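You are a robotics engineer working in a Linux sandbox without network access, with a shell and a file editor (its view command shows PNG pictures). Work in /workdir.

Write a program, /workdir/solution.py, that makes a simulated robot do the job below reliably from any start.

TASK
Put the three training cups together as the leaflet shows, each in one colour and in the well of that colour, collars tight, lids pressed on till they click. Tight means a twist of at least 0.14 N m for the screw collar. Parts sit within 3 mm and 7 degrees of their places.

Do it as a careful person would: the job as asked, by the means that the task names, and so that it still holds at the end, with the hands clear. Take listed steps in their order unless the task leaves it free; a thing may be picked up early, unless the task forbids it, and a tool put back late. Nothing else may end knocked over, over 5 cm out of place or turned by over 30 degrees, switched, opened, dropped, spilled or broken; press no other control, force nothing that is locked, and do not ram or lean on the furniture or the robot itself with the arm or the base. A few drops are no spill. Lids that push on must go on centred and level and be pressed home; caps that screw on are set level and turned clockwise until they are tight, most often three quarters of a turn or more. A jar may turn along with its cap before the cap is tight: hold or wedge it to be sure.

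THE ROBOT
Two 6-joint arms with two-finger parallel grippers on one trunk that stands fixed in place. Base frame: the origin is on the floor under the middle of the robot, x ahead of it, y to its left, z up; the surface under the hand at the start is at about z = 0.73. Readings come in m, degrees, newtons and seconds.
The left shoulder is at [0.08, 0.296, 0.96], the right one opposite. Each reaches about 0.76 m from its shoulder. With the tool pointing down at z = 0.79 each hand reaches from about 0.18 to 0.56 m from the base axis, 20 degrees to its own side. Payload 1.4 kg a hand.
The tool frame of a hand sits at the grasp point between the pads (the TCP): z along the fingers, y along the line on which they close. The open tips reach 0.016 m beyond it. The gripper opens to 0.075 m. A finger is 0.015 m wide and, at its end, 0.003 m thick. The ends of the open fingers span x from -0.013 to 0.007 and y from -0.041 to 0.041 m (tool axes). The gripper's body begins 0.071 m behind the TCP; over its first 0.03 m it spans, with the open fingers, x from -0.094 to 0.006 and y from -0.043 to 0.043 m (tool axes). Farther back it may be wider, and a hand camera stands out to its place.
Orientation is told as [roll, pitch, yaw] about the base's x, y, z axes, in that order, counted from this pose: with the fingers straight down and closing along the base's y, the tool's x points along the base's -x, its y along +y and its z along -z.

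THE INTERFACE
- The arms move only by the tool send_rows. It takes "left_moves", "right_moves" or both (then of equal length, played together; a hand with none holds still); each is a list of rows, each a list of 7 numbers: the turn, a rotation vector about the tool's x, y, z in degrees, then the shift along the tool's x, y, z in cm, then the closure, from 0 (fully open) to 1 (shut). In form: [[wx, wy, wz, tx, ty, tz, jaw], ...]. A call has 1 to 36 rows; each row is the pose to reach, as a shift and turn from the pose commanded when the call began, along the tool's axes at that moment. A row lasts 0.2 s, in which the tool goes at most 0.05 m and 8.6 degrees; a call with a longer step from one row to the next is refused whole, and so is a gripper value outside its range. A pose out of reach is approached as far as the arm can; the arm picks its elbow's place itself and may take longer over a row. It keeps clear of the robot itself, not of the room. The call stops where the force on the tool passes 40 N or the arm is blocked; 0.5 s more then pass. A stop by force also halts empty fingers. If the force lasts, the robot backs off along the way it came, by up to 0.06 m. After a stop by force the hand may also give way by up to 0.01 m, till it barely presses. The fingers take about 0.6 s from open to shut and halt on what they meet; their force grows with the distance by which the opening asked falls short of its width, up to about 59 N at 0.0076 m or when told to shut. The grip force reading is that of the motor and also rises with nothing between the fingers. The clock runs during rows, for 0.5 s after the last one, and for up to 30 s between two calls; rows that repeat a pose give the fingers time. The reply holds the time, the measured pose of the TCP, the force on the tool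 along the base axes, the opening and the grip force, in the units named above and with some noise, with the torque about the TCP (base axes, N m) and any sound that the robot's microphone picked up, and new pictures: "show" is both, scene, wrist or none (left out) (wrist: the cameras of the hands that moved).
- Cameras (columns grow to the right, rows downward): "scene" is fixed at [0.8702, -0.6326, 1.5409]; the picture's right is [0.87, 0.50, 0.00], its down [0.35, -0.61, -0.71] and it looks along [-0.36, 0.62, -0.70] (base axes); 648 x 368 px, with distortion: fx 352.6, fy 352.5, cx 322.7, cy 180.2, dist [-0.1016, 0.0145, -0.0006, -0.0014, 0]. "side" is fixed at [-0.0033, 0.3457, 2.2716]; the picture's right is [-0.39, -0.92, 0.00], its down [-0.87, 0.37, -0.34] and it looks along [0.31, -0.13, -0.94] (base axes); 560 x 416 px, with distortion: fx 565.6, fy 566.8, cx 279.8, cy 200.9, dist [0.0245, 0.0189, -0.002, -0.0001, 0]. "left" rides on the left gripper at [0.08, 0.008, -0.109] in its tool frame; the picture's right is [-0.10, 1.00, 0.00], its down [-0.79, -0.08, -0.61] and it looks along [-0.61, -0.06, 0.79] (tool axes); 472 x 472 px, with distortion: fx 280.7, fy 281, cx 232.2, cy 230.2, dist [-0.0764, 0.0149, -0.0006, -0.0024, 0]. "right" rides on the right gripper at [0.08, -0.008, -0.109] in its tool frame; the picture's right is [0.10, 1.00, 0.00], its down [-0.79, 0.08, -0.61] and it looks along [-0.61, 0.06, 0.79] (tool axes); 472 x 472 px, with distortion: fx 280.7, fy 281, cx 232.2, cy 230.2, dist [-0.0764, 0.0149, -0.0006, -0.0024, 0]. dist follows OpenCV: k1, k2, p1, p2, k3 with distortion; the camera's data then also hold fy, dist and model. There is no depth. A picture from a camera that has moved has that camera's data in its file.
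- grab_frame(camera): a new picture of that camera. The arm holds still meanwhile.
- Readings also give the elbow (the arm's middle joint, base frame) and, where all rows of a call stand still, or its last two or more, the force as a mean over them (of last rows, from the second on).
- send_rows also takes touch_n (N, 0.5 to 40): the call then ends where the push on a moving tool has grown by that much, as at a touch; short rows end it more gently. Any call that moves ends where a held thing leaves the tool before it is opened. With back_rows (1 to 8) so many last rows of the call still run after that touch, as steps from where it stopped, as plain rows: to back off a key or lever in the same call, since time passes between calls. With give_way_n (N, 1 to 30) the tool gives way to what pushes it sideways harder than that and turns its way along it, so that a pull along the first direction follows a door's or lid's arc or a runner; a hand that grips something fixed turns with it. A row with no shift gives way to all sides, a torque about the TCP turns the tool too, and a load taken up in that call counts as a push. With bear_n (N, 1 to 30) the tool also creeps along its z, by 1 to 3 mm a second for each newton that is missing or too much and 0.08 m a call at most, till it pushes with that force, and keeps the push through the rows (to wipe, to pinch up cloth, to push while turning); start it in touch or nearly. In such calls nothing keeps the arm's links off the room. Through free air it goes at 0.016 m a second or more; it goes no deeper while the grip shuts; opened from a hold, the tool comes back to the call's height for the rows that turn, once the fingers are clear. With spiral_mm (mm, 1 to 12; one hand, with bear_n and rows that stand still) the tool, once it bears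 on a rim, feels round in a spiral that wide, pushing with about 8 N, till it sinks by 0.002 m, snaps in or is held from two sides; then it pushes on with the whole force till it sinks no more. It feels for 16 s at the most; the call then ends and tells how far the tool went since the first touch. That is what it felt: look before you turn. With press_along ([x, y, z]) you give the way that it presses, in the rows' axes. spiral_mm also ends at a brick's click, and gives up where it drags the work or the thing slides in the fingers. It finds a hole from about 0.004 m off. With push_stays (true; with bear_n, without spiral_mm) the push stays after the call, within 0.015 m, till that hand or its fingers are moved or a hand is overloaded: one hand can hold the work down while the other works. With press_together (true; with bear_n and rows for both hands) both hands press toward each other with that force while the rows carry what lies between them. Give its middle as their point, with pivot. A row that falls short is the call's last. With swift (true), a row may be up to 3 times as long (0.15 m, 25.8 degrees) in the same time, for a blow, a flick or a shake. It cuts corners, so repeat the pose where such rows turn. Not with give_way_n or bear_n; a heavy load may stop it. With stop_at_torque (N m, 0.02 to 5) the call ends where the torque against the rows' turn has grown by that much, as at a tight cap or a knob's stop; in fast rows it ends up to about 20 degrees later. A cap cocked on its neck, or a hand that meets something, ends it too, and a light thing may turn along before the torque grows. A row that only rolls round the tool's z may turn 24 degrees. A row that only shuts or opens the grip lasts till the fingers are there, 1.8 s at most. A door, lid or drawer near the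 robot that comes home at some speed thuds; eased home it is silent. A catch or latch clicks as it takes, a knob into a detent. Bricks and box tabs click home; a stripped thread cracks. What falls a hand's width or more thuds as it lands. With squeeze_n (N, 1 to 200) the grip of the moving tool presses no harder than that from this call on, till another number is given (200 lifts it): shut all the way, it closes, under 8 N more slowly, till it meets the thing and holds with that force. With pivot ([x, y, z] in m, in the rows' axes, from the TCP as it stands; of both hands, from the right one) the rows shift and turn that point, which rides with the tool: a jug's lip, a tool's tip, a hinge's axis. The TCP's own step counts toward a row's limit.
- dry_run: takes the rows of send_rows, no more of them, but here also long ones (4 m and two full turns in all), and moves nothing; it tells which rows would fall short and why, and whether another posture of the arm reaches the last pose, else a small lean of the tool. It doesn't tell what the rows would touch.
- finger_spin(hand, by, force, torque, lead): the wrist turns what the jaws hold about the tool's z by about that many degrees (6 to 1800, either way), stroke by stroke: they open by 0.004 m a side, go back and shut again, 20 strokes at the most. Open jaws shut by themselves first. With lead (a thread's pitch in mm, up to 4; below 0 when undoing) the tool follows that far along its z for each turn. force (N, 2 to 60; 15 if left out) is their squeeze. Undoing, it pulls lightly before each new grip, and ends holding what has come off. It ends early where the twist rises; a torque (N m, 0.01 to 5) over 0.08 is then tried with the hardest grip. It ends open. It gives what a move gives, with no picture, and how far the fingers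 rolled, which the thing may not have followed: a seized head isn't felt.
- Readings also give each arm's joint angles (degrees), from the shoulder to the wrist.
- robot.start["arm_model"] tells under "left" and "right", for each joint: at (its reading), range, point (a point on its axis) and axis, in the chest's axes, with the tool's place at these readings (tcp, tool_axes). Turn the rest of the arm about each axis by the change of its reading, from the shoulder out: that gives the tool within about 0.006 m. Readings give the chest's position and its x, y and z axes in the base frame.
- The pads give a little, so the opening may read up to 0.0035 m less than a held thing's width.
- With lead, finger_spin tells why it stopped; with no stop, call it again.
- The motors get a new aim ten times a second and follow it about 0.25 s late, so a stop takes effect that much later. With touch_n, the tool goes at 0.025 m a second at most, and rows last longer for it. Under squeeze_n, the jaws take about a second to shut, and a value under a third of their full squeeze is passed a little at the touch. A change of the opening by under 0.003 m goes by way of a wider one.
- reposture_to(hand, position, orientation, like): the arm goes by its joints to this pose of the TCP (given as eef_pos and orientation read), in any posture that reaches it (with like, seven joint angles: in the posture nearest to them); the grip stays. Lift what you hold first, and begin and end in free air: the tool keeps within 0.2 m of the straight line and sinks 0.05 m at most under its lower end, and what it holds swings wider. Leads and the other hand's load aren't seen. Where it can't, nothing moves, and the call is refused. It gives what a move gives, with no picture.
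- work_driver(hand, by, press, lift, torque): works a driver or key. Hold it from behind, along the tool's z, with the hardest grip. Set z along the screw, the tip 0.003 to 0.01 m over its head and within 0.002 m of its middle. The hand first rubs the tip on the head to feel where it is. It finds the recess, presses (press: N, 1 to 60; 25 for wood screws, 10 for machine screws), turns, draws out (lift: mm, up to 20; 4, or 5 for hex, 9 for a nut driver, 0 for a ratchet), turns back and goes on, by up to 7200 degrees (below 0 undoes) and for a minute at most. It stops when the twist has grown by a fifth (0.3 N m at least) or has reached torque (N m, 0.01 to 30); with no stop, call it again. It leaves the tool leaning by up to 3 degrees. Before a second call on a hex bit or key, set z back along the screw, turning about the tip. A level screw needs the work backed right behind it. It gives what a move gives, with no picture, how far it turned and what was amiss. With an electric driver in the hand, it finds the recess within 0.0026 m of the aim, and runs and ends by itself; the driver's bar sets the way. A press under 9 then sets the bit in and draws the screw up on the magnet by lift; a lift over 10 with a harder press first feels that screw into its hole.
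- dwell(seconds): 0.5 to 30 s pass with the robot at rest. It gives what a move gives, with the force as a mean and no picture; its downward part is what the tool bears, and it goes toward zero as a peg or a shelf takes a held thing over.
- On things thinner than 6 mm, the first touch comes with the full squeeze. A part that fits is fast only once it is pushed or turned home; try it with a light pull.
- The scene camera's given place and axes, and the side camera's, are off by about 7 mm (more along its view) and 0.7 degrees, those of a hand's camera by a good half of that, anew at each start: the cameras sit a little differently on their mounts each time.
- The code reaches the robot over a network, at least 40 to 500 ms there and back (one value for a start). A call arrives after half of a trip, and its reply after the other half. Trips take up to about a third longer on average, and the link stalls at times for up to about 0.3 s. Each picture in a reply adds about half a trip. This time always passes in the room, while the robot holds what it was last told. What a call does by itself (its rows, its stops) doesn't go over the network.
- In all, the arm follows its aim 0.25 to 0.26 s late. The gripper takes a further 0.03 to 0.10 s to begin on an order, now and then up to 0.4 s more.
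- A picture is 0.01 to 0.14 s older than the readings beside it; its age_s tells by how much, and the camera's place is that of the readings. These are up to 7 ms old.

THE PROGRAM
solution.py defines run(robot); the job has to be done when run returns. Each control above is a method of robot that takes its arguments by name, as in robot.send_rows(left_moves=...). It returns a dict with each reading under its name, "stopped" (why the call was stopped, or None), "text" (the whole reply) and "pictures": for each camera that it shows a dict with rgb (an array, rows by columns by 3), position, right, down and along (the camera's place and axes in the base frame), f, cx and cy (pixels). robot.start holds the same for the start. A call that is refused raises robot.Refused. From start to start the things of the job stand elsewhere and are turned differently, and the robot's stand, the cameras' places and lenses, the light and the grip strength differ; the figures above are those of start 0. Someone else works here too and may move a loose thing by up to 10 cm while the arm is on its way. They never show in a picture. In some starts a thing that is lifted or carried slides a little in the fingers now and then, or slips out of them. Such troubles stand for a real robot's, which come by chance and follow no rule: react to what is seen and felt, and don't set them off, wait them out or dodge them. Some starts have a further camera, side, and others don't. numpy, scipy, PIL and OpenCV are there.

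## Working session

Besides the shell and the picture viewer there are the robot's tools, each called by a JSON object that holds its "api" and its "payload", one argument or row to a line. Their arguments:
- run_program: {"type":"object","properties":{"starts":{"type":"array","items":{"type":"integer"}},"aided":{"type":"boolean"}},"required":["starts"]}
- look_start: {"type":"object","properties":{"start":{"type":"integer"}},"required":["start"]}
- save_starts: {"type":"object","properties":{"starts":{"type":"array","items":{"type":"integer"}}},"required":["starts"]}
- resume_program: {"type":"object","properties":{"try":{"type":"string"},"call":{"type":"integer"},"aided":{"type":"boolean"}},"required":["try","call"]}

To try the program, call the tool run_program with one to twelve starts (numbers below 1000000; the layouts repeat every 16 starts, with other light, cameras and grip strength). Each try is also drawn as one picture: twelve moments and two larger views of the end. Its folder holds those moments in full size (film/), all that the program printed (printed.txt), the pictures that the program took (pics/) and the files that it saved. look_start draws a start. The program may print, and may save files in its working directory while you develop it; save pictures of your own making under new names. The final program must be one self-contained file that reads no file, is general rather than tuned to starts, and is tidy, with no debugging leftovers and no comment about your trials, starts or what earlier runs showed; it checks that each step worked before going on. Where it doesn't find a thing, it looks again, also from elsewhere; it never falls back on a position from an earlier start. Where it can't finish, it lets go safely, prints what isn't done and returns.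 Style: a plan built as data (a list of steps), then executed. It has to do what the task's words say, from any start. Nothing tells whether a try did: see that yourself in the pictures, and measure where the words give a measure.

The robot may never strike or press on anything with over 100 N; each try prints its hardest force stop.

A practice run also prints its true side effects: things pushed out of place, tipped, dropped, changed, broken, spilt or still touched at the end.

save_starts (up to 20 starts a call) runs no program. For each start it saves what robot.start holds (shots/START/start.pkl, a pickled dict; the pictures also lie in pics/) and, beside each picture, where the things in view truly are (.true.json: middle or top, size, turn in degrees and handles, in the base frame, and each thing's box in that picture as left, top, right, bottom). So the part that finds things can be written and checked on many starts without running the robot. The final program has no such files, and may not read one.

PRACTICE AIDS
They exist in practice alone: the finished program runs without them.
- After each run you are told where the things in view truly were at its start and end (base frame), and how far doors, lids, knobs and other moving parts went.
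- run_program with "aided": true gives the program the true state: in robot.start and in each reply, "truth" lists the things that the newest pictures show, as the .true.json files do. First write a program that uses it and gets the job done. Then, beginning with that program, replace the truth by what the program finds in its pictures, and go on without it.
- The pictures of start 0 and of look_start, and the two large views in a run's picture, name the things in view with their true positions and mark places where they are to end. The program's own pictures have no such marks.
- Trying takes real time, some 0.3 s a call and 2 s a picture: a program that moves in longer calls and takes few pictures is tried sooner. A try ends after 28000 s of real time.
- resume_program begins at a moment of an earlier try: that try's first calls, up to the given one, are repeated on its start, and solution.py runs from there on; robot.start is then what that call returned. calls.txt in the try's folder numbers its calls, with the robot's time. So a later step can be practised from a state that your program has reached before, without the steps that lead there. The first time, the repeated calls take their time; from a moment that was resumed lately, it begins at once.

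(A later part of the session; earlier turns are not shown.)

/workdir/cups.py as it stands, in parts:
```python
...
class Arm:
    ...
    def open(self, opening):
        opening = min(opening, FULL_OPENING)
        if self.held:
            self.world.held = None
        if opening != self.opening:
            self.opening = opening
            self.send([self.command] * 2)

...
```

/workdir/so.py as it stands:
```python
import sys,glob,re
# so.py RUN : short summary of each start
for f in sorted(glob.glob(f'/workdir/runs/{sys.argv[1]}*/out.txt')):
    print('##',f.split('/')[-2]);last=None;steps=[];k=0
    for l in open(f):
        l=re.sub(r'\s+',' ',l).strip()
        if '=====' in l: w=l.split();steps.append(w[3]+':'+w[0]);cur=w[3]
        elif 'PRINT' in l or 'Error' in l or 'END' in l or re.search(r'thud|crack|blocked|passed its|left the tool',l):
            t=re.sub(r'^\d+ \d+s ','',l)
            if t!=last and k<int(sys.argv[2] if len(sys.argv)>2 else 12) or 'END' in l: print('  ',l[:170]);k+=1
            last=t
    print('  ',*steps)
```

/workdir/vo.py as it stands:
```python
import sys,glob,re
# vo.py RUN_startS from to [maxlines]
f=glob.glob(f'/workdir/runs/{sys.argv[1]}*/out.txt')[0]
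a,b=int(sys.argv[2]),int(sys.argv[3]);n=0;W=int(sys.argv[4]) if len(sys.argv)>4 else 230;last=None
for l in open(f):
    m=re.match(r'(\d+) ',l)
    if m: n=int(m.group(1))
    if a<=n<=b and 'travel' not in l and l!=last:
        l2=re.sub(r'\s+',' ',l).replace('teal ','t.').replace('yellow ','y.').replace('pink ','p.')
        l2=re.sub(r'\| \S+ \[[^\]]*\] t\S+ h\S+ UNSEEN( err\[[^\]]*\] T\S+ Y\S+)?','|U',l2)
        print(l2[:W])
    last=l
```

```bash
cd /workdir; python3 vo.py 023_start1 118 142 230; ls runs/023_start1 | head -30
```

```text
118 277s look l |U | holder [464.1 -10.4 740.9] t0.1 h-0 q0.64/38 err[9.1 -0.4 0.4] T0 Y-90.0 grip [0.6 0.1 -0.4] [-2.4 0.5 -2.8] w51.2 
119 280s creep free [-8.1 8.4 -12.8] [2.2 1.9 -0.0] F [-0.4, 0.6, 2.6] 
119 280s let go 
122 284s look l | p.cup [318.9 -9.2 729.7] t0.1 h-58 q0.69/170 err[9.0 0.8 -0.3] T0 Y170.0 | holder [464.0 -10.4 740.9] t0.1 h-0 q0.71/67 err[9.0 -0.4 0.4] T0 Y-90.0 
122 284s ===== 4 put the ring on the t.cup real 363 cpu 39 
122 284s plan t.ring [601.1 175.1 795.5] t0.6 h66 UNSEEN err[11.3 -0.9 1.0] T0 Y-114.0 l [597.7 177.8 801.9] q[ 31 76 -25] d0.461 lean31 b30 w56 c0.6 -> False 
125 295s look l | t.ring [601.1 175.1 795.4] t0.6 h66 q0.86/196 err[11.3 -0.9 0.9] T0 Y-114.0 |U 
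126 299s creep [-2.2 0.7 -3.6] [0.2 0.5 0.0] F [-1.3, -0.3, 1.1] 
127 301s creep [-0.6 -0.4 -0.3] [0.1 0.3 -0.1] F [1.6, 0.4, -0.8] 
128 304s closed 54.7 
130 306s look l | t.ring [601.9 175.4 819.7] t0.4 h66 q0.80/164 err[10.8 -1.5 1.2] T1 Y-114.0 |U grip [-1.4 -0.3 0.5] [0.2 0.8 -0.2] w54.7 
130 306s placing l [460.9 86.0 835.7] q[17 98 12] d0.367 lean31 
132 311s look l | t.ring [466.5 85.7 872.0] t0.9 h89 q0.77/141 err[8.8 0.4 1.5] T1 Y-90.0 | t.cup [464.4 84.7 748.1] t0.1 h-29 q0.68/71 err[9.5 0.7 0.1] T0 Y-179.0 grip [-1.4 -0.2 0.6] [0.4 0.9 0.0] w54.7 
133 315s creep [-0.4 -0.3 -0.8] [0.0 0.1 0.0] F [0.1, -1.0, -0.8] 
134 316s look l | t.ring [464.0 84.2 853.6] t0.2 h90 q0.77/120 err[8.9 0.2 2.1] T0 Y-90.0 | t.cup [464.4 84.8 748.1] t0.2 h-29 q0.62/79 err[9.4 0.7 0.1] T0 Y-179.0 grip [-1.3 -0.2 0.4] [0.4 1.2 0.0] w54.7 
135 320s creep pace free [-4.4 2.1 -7.6] [0.5 1.5 0.2] F [-0.2, 0.1, 2.2] 
136 322s creep [1.2 0.3 2.4] [-0.2 -0.2 0.2] F [-0.8, -0.1, -0.7] 
137 325s creep [-0.1 -0.9 -0.4] [-0.1 0.2 0.1] F [0.0, -1.0, -0.7] 
138 326s look l | t.ring [464.5 85.5 853.7] t0.2 h90 q0.79/117 err[8.5 0.5 1.2] T0 Y-90.0 | t.cup [464.5 84.9 748.1] t0.2 h-29 q0.64/77 err[9.6 0.8 0.1] T0 Y-179.0 grip [-1.2 -0.2 0.3] [0.5 1.3 0.1] w54.7 
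139 330s creep pace free [-4.9 2.4 -7.7] [0.7 1.4 -0.1] F [-1.2, 0.4, 0.8] 
140 332s creep [-0.3 -0.1 1.2] [-0.0 -0.2 0.1] F [0.3, 0.7, 0.0] 
141 335s creep [-2.1 0.5 -0.8] [0.3 0.3 -0.0] F [0.9, -1.7, 0.6] 
142 336s look l | t.ring [466.3 83.8 854.1] t0.2 h90 q0.78/122 err[8.3 0.7 1.6] T0 Y-90.0 | t.cup [464.6 84.7 748.1] t0.2 h-29 q0.64/79 err[9.7 0.6 0.1] T0 Y-179.0 grip [-1.1 -0.2 0.2] [0.5 1.5 0.2] w54.7 
calls.txt
film
film.png
log.pk
out.txt
pics
printed.txt
solution.py
w
```

```bash
cd /workdir; cat > rt.py <<'EOF'
import sys,pickle,numpy as np
def load(run):
    L=[];f=open(f'/workdir/runs/{run}/log.pk','rb')
    while 1:
        try: L.append(pickle.load(f))
        except Exception: return L
for run in sys.argv[1:]:
    print('##',run);last={}
    for n,k,r in load(run):
        for i,t in enumerate([t for t in r.get('truth',[]) if t['name']=='handle ring']):
            c=np.array(t['centre'])
            key=min(last,key=lambda q:np.linalg.norm(last[q][0]-c),default=None)
            if key is None or np.linalg.norm(last[key][0]-c)>.06: key=len(last);last[key]=(c,t['tilt'],n,r['time_s'],t['yaw']);continue
            c0,t0,n0,s0,y0=last[key]
            if c0[2]<.78 and t0<30 and abs(t['tilt']-t0)>=1 and c[2]<.775: print(key,n0,s0,c0,t0,y0,'->',n,r['time_s'],c,t['tilt'],t['yaw'],'L',r['left_eef_pos'],'R',r['right_eef_pos'])
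            last[key]=(c,t['tilt'],n,r['time_s'],t['yaw'])
EOF
ls runs | tail -22; python3 rt.py 021_start0 021_start3 023_start1 023_start6 023_start0 023_start3 023_start9
```

```text
020_start0
020_start1
020_start10
020_start11
020_start2
020_start3
020_start4
020_start5
020_start6
020_start7
020_start8
020_start9
021_start0
021_start3
021_start6
021_start9
022_start3
023_start0
023_start1
023_start3
023_start6
023_start9
## 021_start0
0 98 246.1 [ 0.656 -0.068  0.764] 7 -144.0 -> 99 248.7 [ 0.658 -0.067  0.764] 8 -143.0 L [0.2819, 0.5311, 0.9836] R [0.6554, -0.0674, 0.8056]
1 107 269.4 [0.578 0.271 0.77 ] 0 -17.0 -> 108 274.0 [0.607 0.262 0.756] 65 -17.0 L [0.2816, 0.5308, 0.9833] R [0.4449, 0.1347, 0.8588]
2 163 449.1 [0.342 0.166 0.759] 0 -153.0 -> 164 451.7 [0.343 0.166 0.759] 1 -153.0 L [0.3421, 0.1624, 0.7954] R [0.2903, -0.5259, 0.986]
## 021_start3
1 125 341.4 [0.612 0.164 0.77 ] 0 -105.0 -> 126 345.1 [0.619 0.19  0.756] 65 -105.0 L [0.2731, 0.5201, 0.979] R [0.4606, -0.1031, 0.8476]
## 023_start1
2 138 325.7 [ 0.651 -0.036  0.77 ] 0 -19.0 -> 139 329.6 [ 0.66  -0.039  0.751] 76 -19.0 L [0.4617, 0.0873, 0.8472] R [0.2702, -0.5338, 0.985]
## 023_start6
0 84 223.0 [ 0.363 -0.242  0.759] 0 6.0 -> 85 225.4 [ 0.364 -0.241  0.759] 1 6.0 L [0.2826, 0.5291, 0.9803] R [0.363, -0.2376, 0.7953]
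1 92 244.0 [0.653 0.091 0.764] 7 -38.0 -> 93 247.4 [0.643 0.101 0.752] 59 -31.0 L [0.2822, 0.5289, 0.9804] R [0.454, 0.0431, 0.8424]
5 142 350.1 [0.328 0.186 0.759] 1 -24.0 -> 143 351.4 [0.332 0.185 0.758] 7 -24.0 L [0.2816, 0.529, 0.9812] R [0.2999, 0.1471, 0.7814]
5 143 351.4 [0.332 0.185 0.758] 7 -24.0 -> 144 353.7 [0.329 0.187 0.745] 65 -47.0 L [0.2816, 0.529, 0.9812] R [0.294, 0.1166, 0.8149]
## 023_start0
## 023_start3
1 132 386.5 [0.612 0.164 0.77 ] 0 -105.0 -> 133 389.2 [0.612 0.163 0.77 ] 1 -105.0 L [0.6105, 0.1642, 0.7992] R [0.2807, -0.5241, 0.9798]
## 023_start9
0 84 200.9 [0.658 0.042 0.764] 7 139.0 -> 85 203.3 [0.66  0.043 0.764] 8 138.0 L [0.6595, 0.0434, 0.7996] R [0.2809, -0.522, 0.9825]
2 122 295.3 [0.341 0.23  0.759] 0 171.0 -> 123 297.5 [0.342 0.229 0.759] 2 171.0 L [0.3397, 0.2266, 0.7904] R [0.281, -0.522, 0.9825]
```

```bash
cd /workdir; python3 so.py 023 14
```

```text
## 023_start0
   169 448s PRINT put a spout on the yellow cup: the spout would not go on
   629 1633s PRINT set the lid on the yellow cup: the yellow lid is not to be seen in the fingers
   682 1758s END real 2174 cpu 99
   0:0 1:24 2:42 3:61 4:77 5:98 6:115 7:131 8:147 9:228 10:244 11:264 12:349 13:369 14:472 15:493 16:583 17:600 18:610 19:642 20:653 21:671 22:681
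## 023_start1
   88 218s PRINT stand the pink cup in its well: the pink cup is not to be seen in the fingers
   144 343s PRINT put the ring on the teal cup: the teal ring would not go on
   462 1104s PRINT set the lid on the teal cup: the teal lid is not to be seen in the fingers
   518 1214s PRINT set the lid on the yellow cup: the yellow lid is not to be seen in the fingers
   553 1279s !! stopped in row 19 (right hand): the held thing left the tool; the commanded pose is now the measured one
   555 1284s PRINT Not done: stand the pink cup in its well
   555 1284s PRINT Not done: put the ring on the pink cup
   555 1284s PRINT Not done: put a spout on the pink cup
   555 1284s PRINT Not done: set the collar on the pink cup
   555 1284s PRINT Not done: screw the pink collar tight
   555 1284s PRINT Not done: set the lid on the teal cup
   555 1284s PRINT Not done: press the teal lid till it clicks
   555 1284s PRINT Not done: set the lid on the yellow cup
   555 1284s PRINT Not done: press the yellow lid till it clicks
   555 1284s END real 1693 cpu 117
   0:0 1:24 2:41 3:72 4:122 5:171 7:187 8:208 10:233 11:251 12:334 13:353 16:446 18:500 22:553
## 023_start3
   188 547s PRINT put a spout on the teal cup: the spout would not go on
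   584 1634s PRINT set the lid on the teal cup: the teal lid is not to be seen in the fingers
   683 1874s PRINT Not done: set the lid on the teal cup
   683 1874s PRINT Not done: press the teal lid till it clicks
   683 1874s END real 2239 cpu 99
   0:0 1:24 2:54 3:87 4:107 5:125 6:148 7:167 8:228 9:247 10:263 11:280 12:362 13:380 14:469 15:486 16:568 18:626 19:644 20:654 21:672 22:682
## 023_start6
   111 290s PRINT put the ring on the yellow cup: the yellow ring is not to be seen in the fingers
   195 495s PRINT put a spout on the teal cup: the spout would not go on
   438 1105s !! stopped in row 10 (right hand): the held thing left the tool; the commanded pose is now the measured one
   438 1105s PRINT set the lid on the teal cup: the teal lid slipped out of the fingers
   458 1147s PRINT set the lid on the teal cup: the teal lid is not to be seen in the fingers
   512 1265s PRINT Not done: put the ring on the yellow cup
   512 1265s PRINT Not done: put a spout on the yellow cup
   512 1265s PRINT Not done: set the collar on the yellow cup
   512 1265s PRINT Not done: screw the yellow collar tight
   512 1265s PRINT Not done: set the lid on the teal cup
   512 1265s PRINT Not done: press the teal lid till it clicks
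   512 1265s PRINT Not done: set the lid on the yellow cup
   512 1265s PRINT Not done: press the yellow lid till it clicks
   512 1265s END real 1504 cpu 83
   0:0 1:24 2:41 3:59 4:79 5:96 6:145 7:170 9:206 10:226 11:243 14:327 15:347 16:430 20:483 21:501 22:511
## 023_start9
   191 468s PRINT put a spout on the pink cup: the spout would not go on
   207 506s !! stopped in row 6 (right hand): the held thing left the tool; the commanded pose is now the measured one
   207 506s PRINT set the collar on the teal cup: the teal collar slipped out of the fingers
   337 818s PRINT set the collar on the yellow cup: the yellow collar is not to be seen in the fingers
   540 1282s PRINT Not done: set the collar on the yellow cup
   540 1282s PRINT Not done: screw the yellow collar tight
   540 1282s PRINT Not done: set the lid on the yellow cup
   540 1282s PRINT Not done: press the yellow lid till it clicks
   540 1282s END real 1582 cpu 77
   0:0 1:24 2:43 3:59 4:78 5:102 6:118 7:134 8:151 9:166 10:200 11:233 12:319 14:371 15:388 16:468 17:501 20:511 21:528 22:539
```

```bash
cd /workdir; cat src/p3_vision.py | sed -n 1,330p
```

```text
# ---------------------------------------------------------------- pictures

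# A finger's outline as the hand camera sees it (tool axes; y counts from the pad).
FINGER = np.array([(6, 23.7, -50), (5.8, 7.6, -10.7), (6.2, 2.5, 16), (5.5, 0, 16),
                   (-6.5, 0, 16), (-35.7, 0, -25), (-70, 0, -50)]) * MM
GRIPPER_BODY_ROW = 0.71
EDGE_NOISE = 0.6
BOARD_CHROMA = np.array([0.11, -0.19])
GLARE = 243

Outline = namedtuple("Outline", "pose points tangents outwards silhouette colours")
Edges = namedtuple("Edges", "points rays normals weights silhouette counted")
Match = namedtuple("Match", "pose quality count information pull middle")


def soft_step(x):
    return 1 / (1 + np.exp(-np.clip(x, -30, 30)))


def sample(image, places):
    places = places.astype(np.float32)
    return cv2.remap(image, places[..., 0], places[..., 1], cv2.INTER_LINEAR, borderMode=cv2.BORDER_REPLICATE)


def finger_outline(opening, sign):
    return (FINGER + (0, opening / 2, 0)) * (1, sign, 1)


def peak_offsets(strength, score, steps):
    """For each row: the sub-pixel place of its best scoring peak, and that peak's column."""
    rows, best = np.arange(len(score)), score.argmax(1)
    before, top, after = (strength[rows, best + k] for k in range(3))
    bend = np.minimum(before - 2 * top + after, -1e-6)
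    return steps[best] + 0.5 * np.clip(0.5 * (before - after) / bend, -0.5, 0.5), best


class View:
    """One picture of a hand camera, with the readings that belong to it."""

    def __init__(self, reply, side):
        picture = reply["pictures"][side]
        self.side, self.reading = side, tool_reading(reply, side)
        self.opening = reply[side + "_gripper_width"]
        self.rgb = np.asarray(picture["rgb"], np.float32)
        self.height, self.width = self.rgb.shape[:2]
        self.focal = picture["f"]
        self.matrix = np.array([[self.focal, 0, picture["cx"]],
                                [0, picture.get("fy", self.focal), picture["cy"]], [0, 0, 1]])
        self.distortion = np.array(picture.get("dist", np.zeros(5)), float)
        u, _, v = np.linalg.svd(np.c_[picture["right"], picture["down"], picture["along"]])
        self.stated_mount = inverse(self.reading) @ frame(u @ v, picture["position"])
        self.tool = self.camera = self.hidden = self.colours = None
        red, green, blue = cv2.split(np.log(cv2.GaussianBlur(self.rgb, (0, 0), 0.6) + 12))
        self.chroma = cv2.merge([red - green, blue - green])

    def classify(self, board_chroma):
        """How teal, yellow, pink and white each pixel is; above zero means it has that colour."""
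        red, blue = cv2.split(self.chroma + np.float32(BOARD_CHROMA - board_chroma))
        pink = red + 0.9 * blue
        self.colours = cv2.merge([np.minimum(-pink, 0.15 - red) - 0.27, -blue - 1.25 * np.maximum(red, 0) - 0.22,
                                  pink - 0.25, 2 * (0.085 - cv2.magnitude(red - 0.045, blue + 0.055))])

    def mask(self, colour):
        mask = (self.colours[..., colour] > 0) & (self.hidden == 0)
        if colour == WHITE:
            mask &= (self.rgb[..., 1] > 45) & (self.rgb[..., 0] < GLARE)
            mask = cv2.morphologyEx(mask.astype(np.uint8), cv2.MORPH_OPEN, np.ones((4, 4), np.uint8)) > 0
        return mask

    def pixels(self, points):
        """Pixel places of points in the camera's frame."""
        depth = np.maximum(points[:, 2], MM)
        x, y = np.clip(points[:, 0] / depth, -1.6, 1.6), np.clip(points[:, 1] / depth, -1.6, 1.6)
        k1, k2, p1, p2, k3 = self.distortion
        square = x * x + y * y
        gain = 1 + square * (k1 + square * (k2 + square * k3))
        bent = np.stack([x * gain + 2 * p1 * x * y + p2 * (square + 2 * x * x),
                         y * gain + 2 * p2 * x * y + p1 * (square + 2 * y * y)], 1)
        return bent * np.diag(self.matrix)[:2] + self.matrix[:2, 2]

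    def project(self, points):
        return self.pixels(carry(inverse(self.camera), points))

    def rays(self, pixels):
        """Points at depth 1 (x and y only) behind the pixels."""
        flat = np.asarray(pixels, float).reshape(-1, 1, 2)
        return cv2.undistortPointsIter(flat, self.matrix, self.distortion, None, None, (3, 12, 1e-6)).reshape(-1, 2)

    def on_level(self, pixel, level):
        """Where the pixel's ray meets a level; far away if it never does."""
        ray = self.camera[:3, :3] @ np.r_[self.rays(pixel)[0], 1]
        return self.camera[:3, 3] + ray * (level - self.camera[2, 3]) / min(ray[2], -0.01)

    def hide_gripper(self, mount):
        self.hidden = np.zeros((self.height, self.width), np.uint8)
        self.hidden[int(GRIPPER_BODY_ROW * self.height):] = 1
        for sign in (1, -1):
            corners = self.pixels(carry(inverse(mount), finger_outline(self.opening, sign)))
            cv2.fillPoly(self.hidden, [np.round(corners).astype(np.int32)], 1)
        self.hidden = cv2.dilate(self.hidden, np.ones((5, 5), np.uint8))

    def shows(self, points):
        """Which points, in the camera's frame, lie in the picture and clear of the gripper."""
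        pixels = self.pixels(points)
        shown = (points[:, 2] > 0.03) & (pixels > 3).all(1) & (pixels < (self.width - 4, self.height - 4)).all(1)
        shown[shown] = self.hidden[pixels[shown, 1].astype(int), pixels[shown, 0].astype(int)] == 0
        return shown

    def profiles(self, image, pixels, normals, steps):
        """Values of the image across each edge, averaged a little along it."""
        places = pixels[:, None] + steps[:, None] * normals[:, None]
        aside = (normals[:, ::-1] * (1, -1))[:, None]
        return (sample(image, places) + sample(image, places + aside) + sample(image, places - aside)) / 3

    def lines(self, pixels, normals):
        """Edge lines through the pixels, undistorted: their rays and their normals in pixels."""
        rays = self.rays(pixels)
        run = unit(self.rays(pixels + normals[:, ::-1] * (1, -1)) - rays)
        return rays, run[:, ::-1] * (-self.focal, self.focal)

    def outline(self, shape, colour, pose, others):
        """The part of the shape's outline that nothing hides."""
        local = inverse(self.camera) @ pose
        eye = inverse(local)[:3, 3]
        outline = shape.outline(eye, colour)
        shown = self.shows(carry(local, outline[0]))
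        point, tangent, normal, silhouette, tint = (column[shown] for column in outline)
        sight = unit(eye - point)
        out = unit(cross(tangent, sight))
        out *= np.sign((out * normal).sum(1))[:, None]
        seen = ~blocks(shape, point + 0.5 * MM * (out + sight) + 0.3 * MM * normal, sight)
        for other, other_colour, other_pose in others:
            into = inverse(other_pose) @ pose
            back = sight @ into[:3, :3].T
            for margin in (-MM, MM):
                seen[seen] = ~blocks(other, carry(into, (point + margin * out)[seen]), back[seen], np.linalg.norm(eye))
            if other_colour == colour:
                edge = seen & silhouette
                silhouette[edge] = ~blocks(other, carry(into, (point + MM * out)[edge]), -back[edge])
        if colour is not None:
            edge = seen & silhouette
            silhouette[edge] = ~blocks(shape, (point + 1.2 * MM * out)[edge], -sight[edge])
        return Outline(pose, *(column[seen] for column in (point, tangent, out, silhouette, tint)))

    def edges(self, outline, pose, reach):
        """Picture edges within `reach` pixels of the outline, put at the pose."""
        _, point, tangent, out, silhouette, tint = outline
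        if len(point) < 12:
            return None
        local = inverse(self.camera) @ pose
        pixels = self.pixels(carry(local, point))
        normals = unit(self.pixels(carry(local, point + 0.1 * MM * tangent)) - pixels)[:, ::-1] * (1, -1)
        normals *= np.sign((normals * (self.pixels(carry(local, point + 0.1 * MM * out)) - pixels)).sum(1))[:, None]
        steps = np.arange(-reach - 2, reach + 2.01, 0.5)
        colours = self.profiles(self.rgb, pixels, normals, steps)
        change = colours[:, 2:] - colours[:, :-2]
        change = np.linalg.norm(change - 0.45 * change.mean(2, keepdims=True), axis=2)
        strength = change[:, 2:-2] / 2 + (change[:, 1:-3] + change[:, 3:-1]) / 4
        rows = np.arange(len(point))
        member = sample(self.colours, pixels[:, None] + steps[:, None] * normals[:, None])[rows, :, tint]
        inner, outer = member[:, :-8], member[:, 8:]
        if tint[0] == WHITE:
            fitting = np.where(silhouette[:, None], np.clip(0.45 + 4 * (inner - outer), 0.05, 1), 0.7)
            fitting *= soft_step((inner + 0.55) / 0.08)
        else:
            fitting = np.where(silhouette[:, None], np.clip(6 * (inner - outer), 0, 1) * soft_step((inner + 0.15) / 0.03),
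                               soft_step(np.maximum(inner, outer) / 0.03))
            fitting[tint < 0] = 1
        middle = strength[:, 1:-1]
        fitting *= (middle >= strength[:, :-2]) & (middle > strength[:, 2:])
        steps = steps[4:-4]
        places, best = peak_offsets(strength, np.sqrt(middle) * fitting * np.exp(-0.5 * (steps / reach) ** 2), steps)
        top = middle[rows, best] ** 2
        weights = np.minimum(1.5 * fitting[rows, best], 1) * top / (top + 20)
        rays, normals = self.lines(pixels + places[:, None] * normals, normals)
        return Edges(point, rays, normals, weights, silhouette, np.where(silhouette, 1.0, 0.3))


def misfit(edges, pose, camera):
    """Pixel distances of the outline from its edges, and their slopes for a nudge of the pose."""
    arms = edges.points @ pose[:3, :3].T
    seen = carry(inverse(camera), arms + pose[:3, 3])
    rays = seen[:, :2] / seen[:, 2:]
    slope = np.c_[edges.normals, -(rays * edges.normals).sum(1)] / seen[:, 2:] @ camera[:3, :3].T
    return ((rays - edges.rays) * edges.normals).sum(1), np.c_[slope, cross(arms, slope)]


def align(find_edges, pose, doubt, camera, reaches):
    """Move a pose, within its covariance `doubt`, until its outline lies on the picture's edges."""
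    start, prior = pose, np.linalg.inv(doubt)
    for reach in reaches:
        edges = find_edges(pose, reach)
        if edges is None:
            return None
        for stage in range(4):
            error, slope = misfit(edges, pose, camera)
            width = 0.4 + reach / (2 + stage)
            weights = edges.weights * edges.counted / (EDGE_NOISE * (1 + (error / width) ** 2)) ** 2
            information, pull = slope.T @ (slope * weights[:, None]), -slope.T @ (weights * error)
            step = np.linalg.solve(information + prior, pull - prior @ offset(pose, start))
            pose, error, pull = nudge(pose, step), error + slope @ step, pull - information @ step
    found = edges.weights * np.exp(-0.5 * (error / 0.9) ** 2)
    return Match(pose, found @ edges.counted / edges.counted.sum(), edges.counted.sum(), information, pull,
                 carry(pose, edges.points).mean(0))


def match_shape(view, shape, colour, pose, doubt, others, reaches):
    """Fit a shape to the picture; `others` are (shape, colour, pose) of what may hide it."""
    def sight(other, other_pose):
        ray = carry(other_pose, other.centre[None])[0] - view.camera[:3, 3]
        return unit(ray), math.asin(min(1.0, other.radius / np.linalg.norm(ray)))

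    ray, size = sight(shape, pose)
    near = []
    for other in others:
        other_ray, other_size = sight(other[0], other[2])
        if ray @ other_ray > math.cos(size + other_size):
            near.append(other)
    outline = view.outline(shape, colour, pose, near)

    def find_edges(at, reach):
        nonlocal outline
        step = offset(at, outline.pose)
        if np.linalg.norm(step[:3]) > 4 * MM or np.linalg.norm(step[3:]) > 3 * DEG:
            outline = view.outline(shape, colour, at, near)
        return view.edges(outline, at, reach)

    return align(find_edges, pose, doubt, view.camera, reaches)


def find_mount(view):
    """The camera's true seat on its hand, from the outline of the fingers."""
    brightness = view.rgb.mean(2)
    points, tangents, signs = [], [], []
    for sign in (1, -1):
        corners = finger_outline(view.opening, sign)[:-1]
        for a, b in zip(corners, corners[1:]):
            for point in along(a, b, 2.5 * MM):
                points.append(point)
                tangents.append(unit(b - a))
                signs.append(sign)
    points, tangents, signs = np.array(points), np.array(tangents), np.array(signs)

    def find_edges(tool, reach):
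        pixels = view.pixels(carry(tool, points))
        normals = unit(view.pixels(carry(tool, points + 0.1 * MM * tangents)) - pixels)[:, ::-1] * (-1, 1)
        normals *= signs[:, None]
        steps = np.arange(-reach - 1, reach + 1.01, 0.5)
        values = view.profiles(brightness, pixels, normals, steps)
        rise = values[:, 2:] - values[:, :-2]
        middle, steps = rise[:, 1:-1], steps[2:-2]
        score = middle / (values[:, 2:-2] + 10) * (middle >= rise[:, 2:]) * (middle >= rise[:, :-2])
        places, best = peak_offsets(rise, score * np.exp(-0.5 * (steps / reach) ** 2), steps)
        top = np.maximum(middle[np.arange(len(best)), best], 0) ** 2
        rays, normals = view.lines(pixels + places[:, None] * normals, normals)
        return Edges(points, rays, normals, top / (top + 36), signs > 0, np.ones(len(points)))

    tool = inverse(view.stated_mount)
    about = lever(tool[:3, 3])
    doubt = about @ spread(3 * MM, 4 * MM, 0.25 * DEG, 0.25 * DEG) @ about.T
    match = align(find_edges, tool, doubt, np.eye(4), (20, 16, 12, 8, 6, 4, 3, 3))
    return inverse(match.pose), match.quality


def steady_mount(views):
    """The camera's seat as the clearer of several pictures have it."""
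    found = sorted(map(find_mount, views), key=lambda entry: -entry[1])
    mounts = [mount for mount, quality in found if quality > 0.75 * found[0][1]]
    return nudge(mounts[0], np.median([offset(mount, mounts[0]) for mount in mounts], 0))


def stamp(view, shape, pose, corner, size, scale):
    """The shape's silhouette on a grid of `size` cells of `scale` pixels that begins at `corner`."""
    cells = np.clip((view.project(carry(pose, shape.cloud)) - corner) / scale + 0.5, 0, size - 1).astype(int)
    image = np.zeros((size, size), np.float32)
    image[cells[:, 1], cells[:, 0]] = 1
    image = cv2.morphologyEx(image, cv2.MORPH_CLOSE, np.ones((3, 3), np.uint8))
    return image * cv2.blur(image, (3, 3)) ** 1.5


def blobs(mask, least):
    """Middles and areas of the mask's patches, largest first."""
    joined = cv2.dilate(mask.astype(np.uint8), np.ones((3, 3), np.uint8))
    _, _, stats, middles = cv2.connectedComponentsWithStats(joined)
    areas = stats[:, cv2.CC_STAT_AREA]
    return [(middles[i], areas[i]) for i in np.argsort(-areas) if i > 0 and areas[i] >= least]


def likely_poses(view, pixel, mask, unknown, kinds):
    """(overlap, kind, pose) for each way a part may lie on the patch at `pixel`, best first."""
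    size, slack = 64, 11
    middle = view.on_level(pixel, BOARD_Z + 0.02)
    scale = 2.8 * MM * view.focal / carry(inverse(view.camera), middle[None])[0, 2]
    corner = pixel - scale * size / 2
    ticks = np.roll(np.arange(size), slack) * scale
    places = np.stack(np.meshgrid(ticks + corner[0], ticks + corner[1]), -1).astype(np.float32)
    patch = cv2.remap(mask.astype(np.float32), places, None, cv2.INTER_LINEAR)
    known = np.maximum(patch, 1 - cv2.remap(unknown.astype(np.float32), places, None, cv2.INTER_LINEAR, borderValue=1))
    patch, known = fft.rfft2(patch), fft.rfft2(known)
    guesses = []
    for kind in kinds:
        shape = SHAPES[kind]
        for tilt, count, span, usual in LIES[kind]:
            pose = resting(kind, tilt * DEG, 0, (TABLE_Z + BOARD_Z) / 2)
            level = carry(pose, shape.centre[None])[0, 2]
            poses = [spin(heading) @ pose for heading in np.arange(count) * span * DEG / count]
            place = shift(*view.on_level(pixel, level)[:2])
            stamps = np.array([stamp(view, shape, place @ pose, corner, size, scale) for pose in poses])
            halos = np.array([cv2.dilate(np.sign(image), np.ones((9, 9), np.uint8)) for image in stamps])
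            inner, outer = fft.rfft2(stamps).conj(), fft.rfft2(halos).conj()
            common, visible, around = (fft.irfft2(product)[:, :2 * slack + 1, :2 * slack + 1]
                                       for product in (patch * inner, known * inner, patch * outer))
            unseen = stamps.sum((1, 2), keepdims=True) - visible
            overlap = common / (visible + around - common + 0.25 * unseen + 5)
            for i in np.argsort(-overlap.max((1, 2)))[:2]:
                _, score, _, cell = cv2.minMaxLoc(overlap[i].copy())
                place = view.on_level(pixel + (np.array(cell) - slack) * scale, level)
                guesses.append((score * (1 if usual else 0.85), kind, shift(*place[:2]) @ poses[i]))
    return sorted(guesses, key=lambda guess: -guess[0])
```

```bash
cd /workdir; cat > sl.py <<'EOF'
import sys,pickle,numpy as np,glob
from rt import load
NM={'training cup':'cup','handle ring':'ring','drinking spout':'spout','screw collar':'collar','cup lid':'lid'}
for run in sorted(glob.glob('runs/'+sys.argv[1]+'*')):
    L=load(run[5:])
    for i,(n,k,r) in enumerate(L):
        if 'left the tool' in str(r['stopped']):
            s='left' if 'left_moves' in k else 'right'
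            j=max(j for j in range(i) if 'squeeze_n' in L[j][1])
            print(run,'closed at',L[j][0],L[j][2]['time_s'],L[j][2][s+'_eef_pos'],'w',L[j][2][s+'_gripper_width'])
            for n2,k2,r2 in L[i-2:i+3]:
                print('  ',n2,r2['time_s'],r2[s+'_eef_pos'] ,r2[s+'_gripper_width'],r2[s+'_grip_force'],len(k2.get(s+'_moves',[])),[l for l in r2['text'].split('\n') if 'heard' in l])
            p=np.array(r[s+'_eef_pos'])
            A=L[i-1][2].get('truth',[]);B=L[min(i+6,len(L)-1)][2].get('truth',[])
            for t in B:
                if t['name'] in NM and min([np.linalg.norm(np.array(t['centre'])-a['centre']) for a in A if a['name']==t['name']]+[1])>.01: print('     now',t['name'],t['centre'],t['tilt'])
EOF
sed -i 's/^for run in sys.argv\[1:\]:/for run in sys.argv[1:] if __name__=="__main__" else []:/' rt.py; python3 sl.py 02
```

```text
Traceback (most recent call last):
  File "/workdir/sl.py", line 5, in <module>
    L=load(run[5:])
  File "/workdir/rt.py", line 3, in load
    L=[];f=open(f'/workdir/runs/{run}/log.pk','rb')
           ~~~~^^^^^^^^^^^^^^^^^^^^^^^^^^^^^^^^^^^^
FileNotFoundError: [Errno 2] No such file or directory: '/workdir/runs/020_start0/log.pk'
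```

```bash
cd /workdir; python3 sl.py 023;python3 sl.py 021
```

```text
runs/023_start1 closed at 506 1188.6 [0.4214, -0.4674, 0.7603] w 0.0486
   551 1270.9 [0.4528, 0.0027, 0.8985] 0.0486 16.5 1 []
   552 1273.3 [0.4526, 0.0024, 0.9183] 0.0486 16.3 6 []
   553 1278.8 [0.3229, -0.1371, 0.7835] 0.0283 0.1 19 []
   555 1283.5 [0.2634, -0.5285, 0.9786] 0.0 30.8 17 []
     now cup lid [0.352, -0.133, 0.747] 0
runs/023_start6 closed at 435 1099.3 [0.6564, -0.2599, 0.7696] w 0.0495
   436 1101.2 [0.6524, -0.2591, 0.7908] 0.0495 17.6 6 []
   437 1102.1 [0.6525, -0.2597, 0.7904] 0.0495 17.4 1 []
   438 1105.1 [0.6525, -0.2332, 0.9344] 0.0315 0.1 25 []
   439 1106.4 [0.6517, -0.2344, 0.9318] 0.0435 0.2 2 []
   440 1108.7 [0.6247, -0.2381, 0.9629] 0.0435 0.1 8 []
     now cup lid [0.647, -0.263, 0.758] 0
runs/023_start9 closed at 206 503.6 [0.5192, -0.3106, 0.7527] w 0.052
   205 500.9 [0.5182, -0.3108, 0.7515] 0.0743 0.1 9 []
   206 503.6 [0.5192, -0.3106, 0.7527] 0.052 16.6 2 []
   207 506.1 [0.5167, -0.3103, 0.7804] 0.0313 0.1 6 []
   208 507.3 [0.5167, -0.31, 0.7805] 0.0432 0.1 2 []
   209 509.6 [0.5004, -0.28, 0.8105] 0.0432 0.1 8 []
```

```bash
cd /workdir; cat src/p1_geo.py | sed -n 1,75p; cat tv.py | head -30
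```

```text
"""Put three training cups together in their holder with a two-armed robot.

The hand cameras find the parts by fitting their outlines to picture edges. One
Kalman filter holds the parts' poses and the arms' reading errors. The job is a
list of steps; each is planned from the newest estimate, done, and checked.
"""
import contextlib
import functools
import math
from collections import namedtuple
from dataclasses import dataclass

import cv2
import numpy as np
from scipy import fft
from scipy.spatial import cKDTree
from scipy.spatial.transform import Rotation

MM = 1e-3
DEG = math.pi / 180
UP = np.array([0.0, 0.0, 1.0])

TABLE_Z = 0.730
BOARD_Z = 0.741
TEAL, YELLOW, PINK, WHITE = range(4)
COLOUR_NAMES = ("teal", "yellow", "pink", "white")


class Trouble(Exception):
    """A step did not go as planned."""


# ---------------------------------------------------------------- geometry

def unit(v):
    return v / (np.linalg.norm(v, axis=-1, keepdims=True) + 1e-12)


def cross(a, b):
    a, b = np.asarray(a, float), np.asarray(b, float)
    return a[..., [1, 2, 0]] * b[..., [2, 0, 1]] - a[..., [2, 0, 1]] * b[..., [1, 2, 0]]


def turn(vector):
    """Rotation matrix of a rotation vector."""
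    x, y, z = (float(part) for part in vector)
    angle = math.sqrt(x * x + y * y + z * z) + 1e-12
    a, b, c = math.sin(angle) / angle, 2 * (math.sin(angle / 2) / angle) ** 2, math.cos(angle)
    return np.array([[c + b * x * x, b * x * y - a * z, b * x * z + a * y],
                     [b * x * y + a * z, c + b * y * y, b * y * z - a * x],
                     [b * x * z - a * y, b * y * z + a * x, c + b * z * z]])


def turn_vector(matrix):
    (xx, xy, xz), (yx, yy, yz), (zx, zy, zz) = matrix.tolist()
    axis, cos = np.array([zy - yz, xz - zx, yx - xy]) / 2, (xx + yy + zz - 1) / 2
    if cos < -0.99:
        return Rotation.from_matrix(matrix).as_rotvec()
    sin = math.hypot(*axis) + 1e-12
    return axis * math.atan2(sin, cos) / sin


def frame(axes=None, origin=(0, 0, 0)):
    pose = np.eye(4)
    if axes is not None:
        pose[:3, :3] = axes
    pose[:3, 3] = origin
    return pose


def shift(x=0.0, y=0.0, z=0.0):
    return frame(origin=(x, y, z))


def spin(angle):
from s9 import *
COL={0:(140,140,0),1:(0,190,230),2:(150,90,230),3:(130,130,130),None:(60,100,150)}
def top(w,sc=900,label=''):
    im=np.full((int(.6*sc),int(1.05*sc),3),255,np.uint8)
    def px(P): P=np.atleast_2d(P);return np.c_[(.52-P[:,1])*sc,(.82-P[:,0])*sc].astype(int)
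    for lo,hi in Planner(w).boxes[1:]: cv2.rectangle(im,tuple(px(np.clip(lo,-1,1))[0]),tuple(px(np.clip(hi,-1,1))[0]),(0,0,0),1)
    for sh,c,pose in w.solids():
        P=carry(pose,sh.cloud)
        for u,z in zip(px(P),P[:,2]): cv2.circle(im,tuple(u),1,tuple(float(a) for a in np.array(COL.get(c,(60,100,150)))*np.clip(.4+(z-.735)/.06,.4,1)),-1)
    cv2.putText(im,label,(5,15),0,.5,(0,0,0));return im
if __name__=='__main__': mont([top(survey(s),label=s) for s in sys.argv[1].split(',')],'v/a.png',2,1)
```

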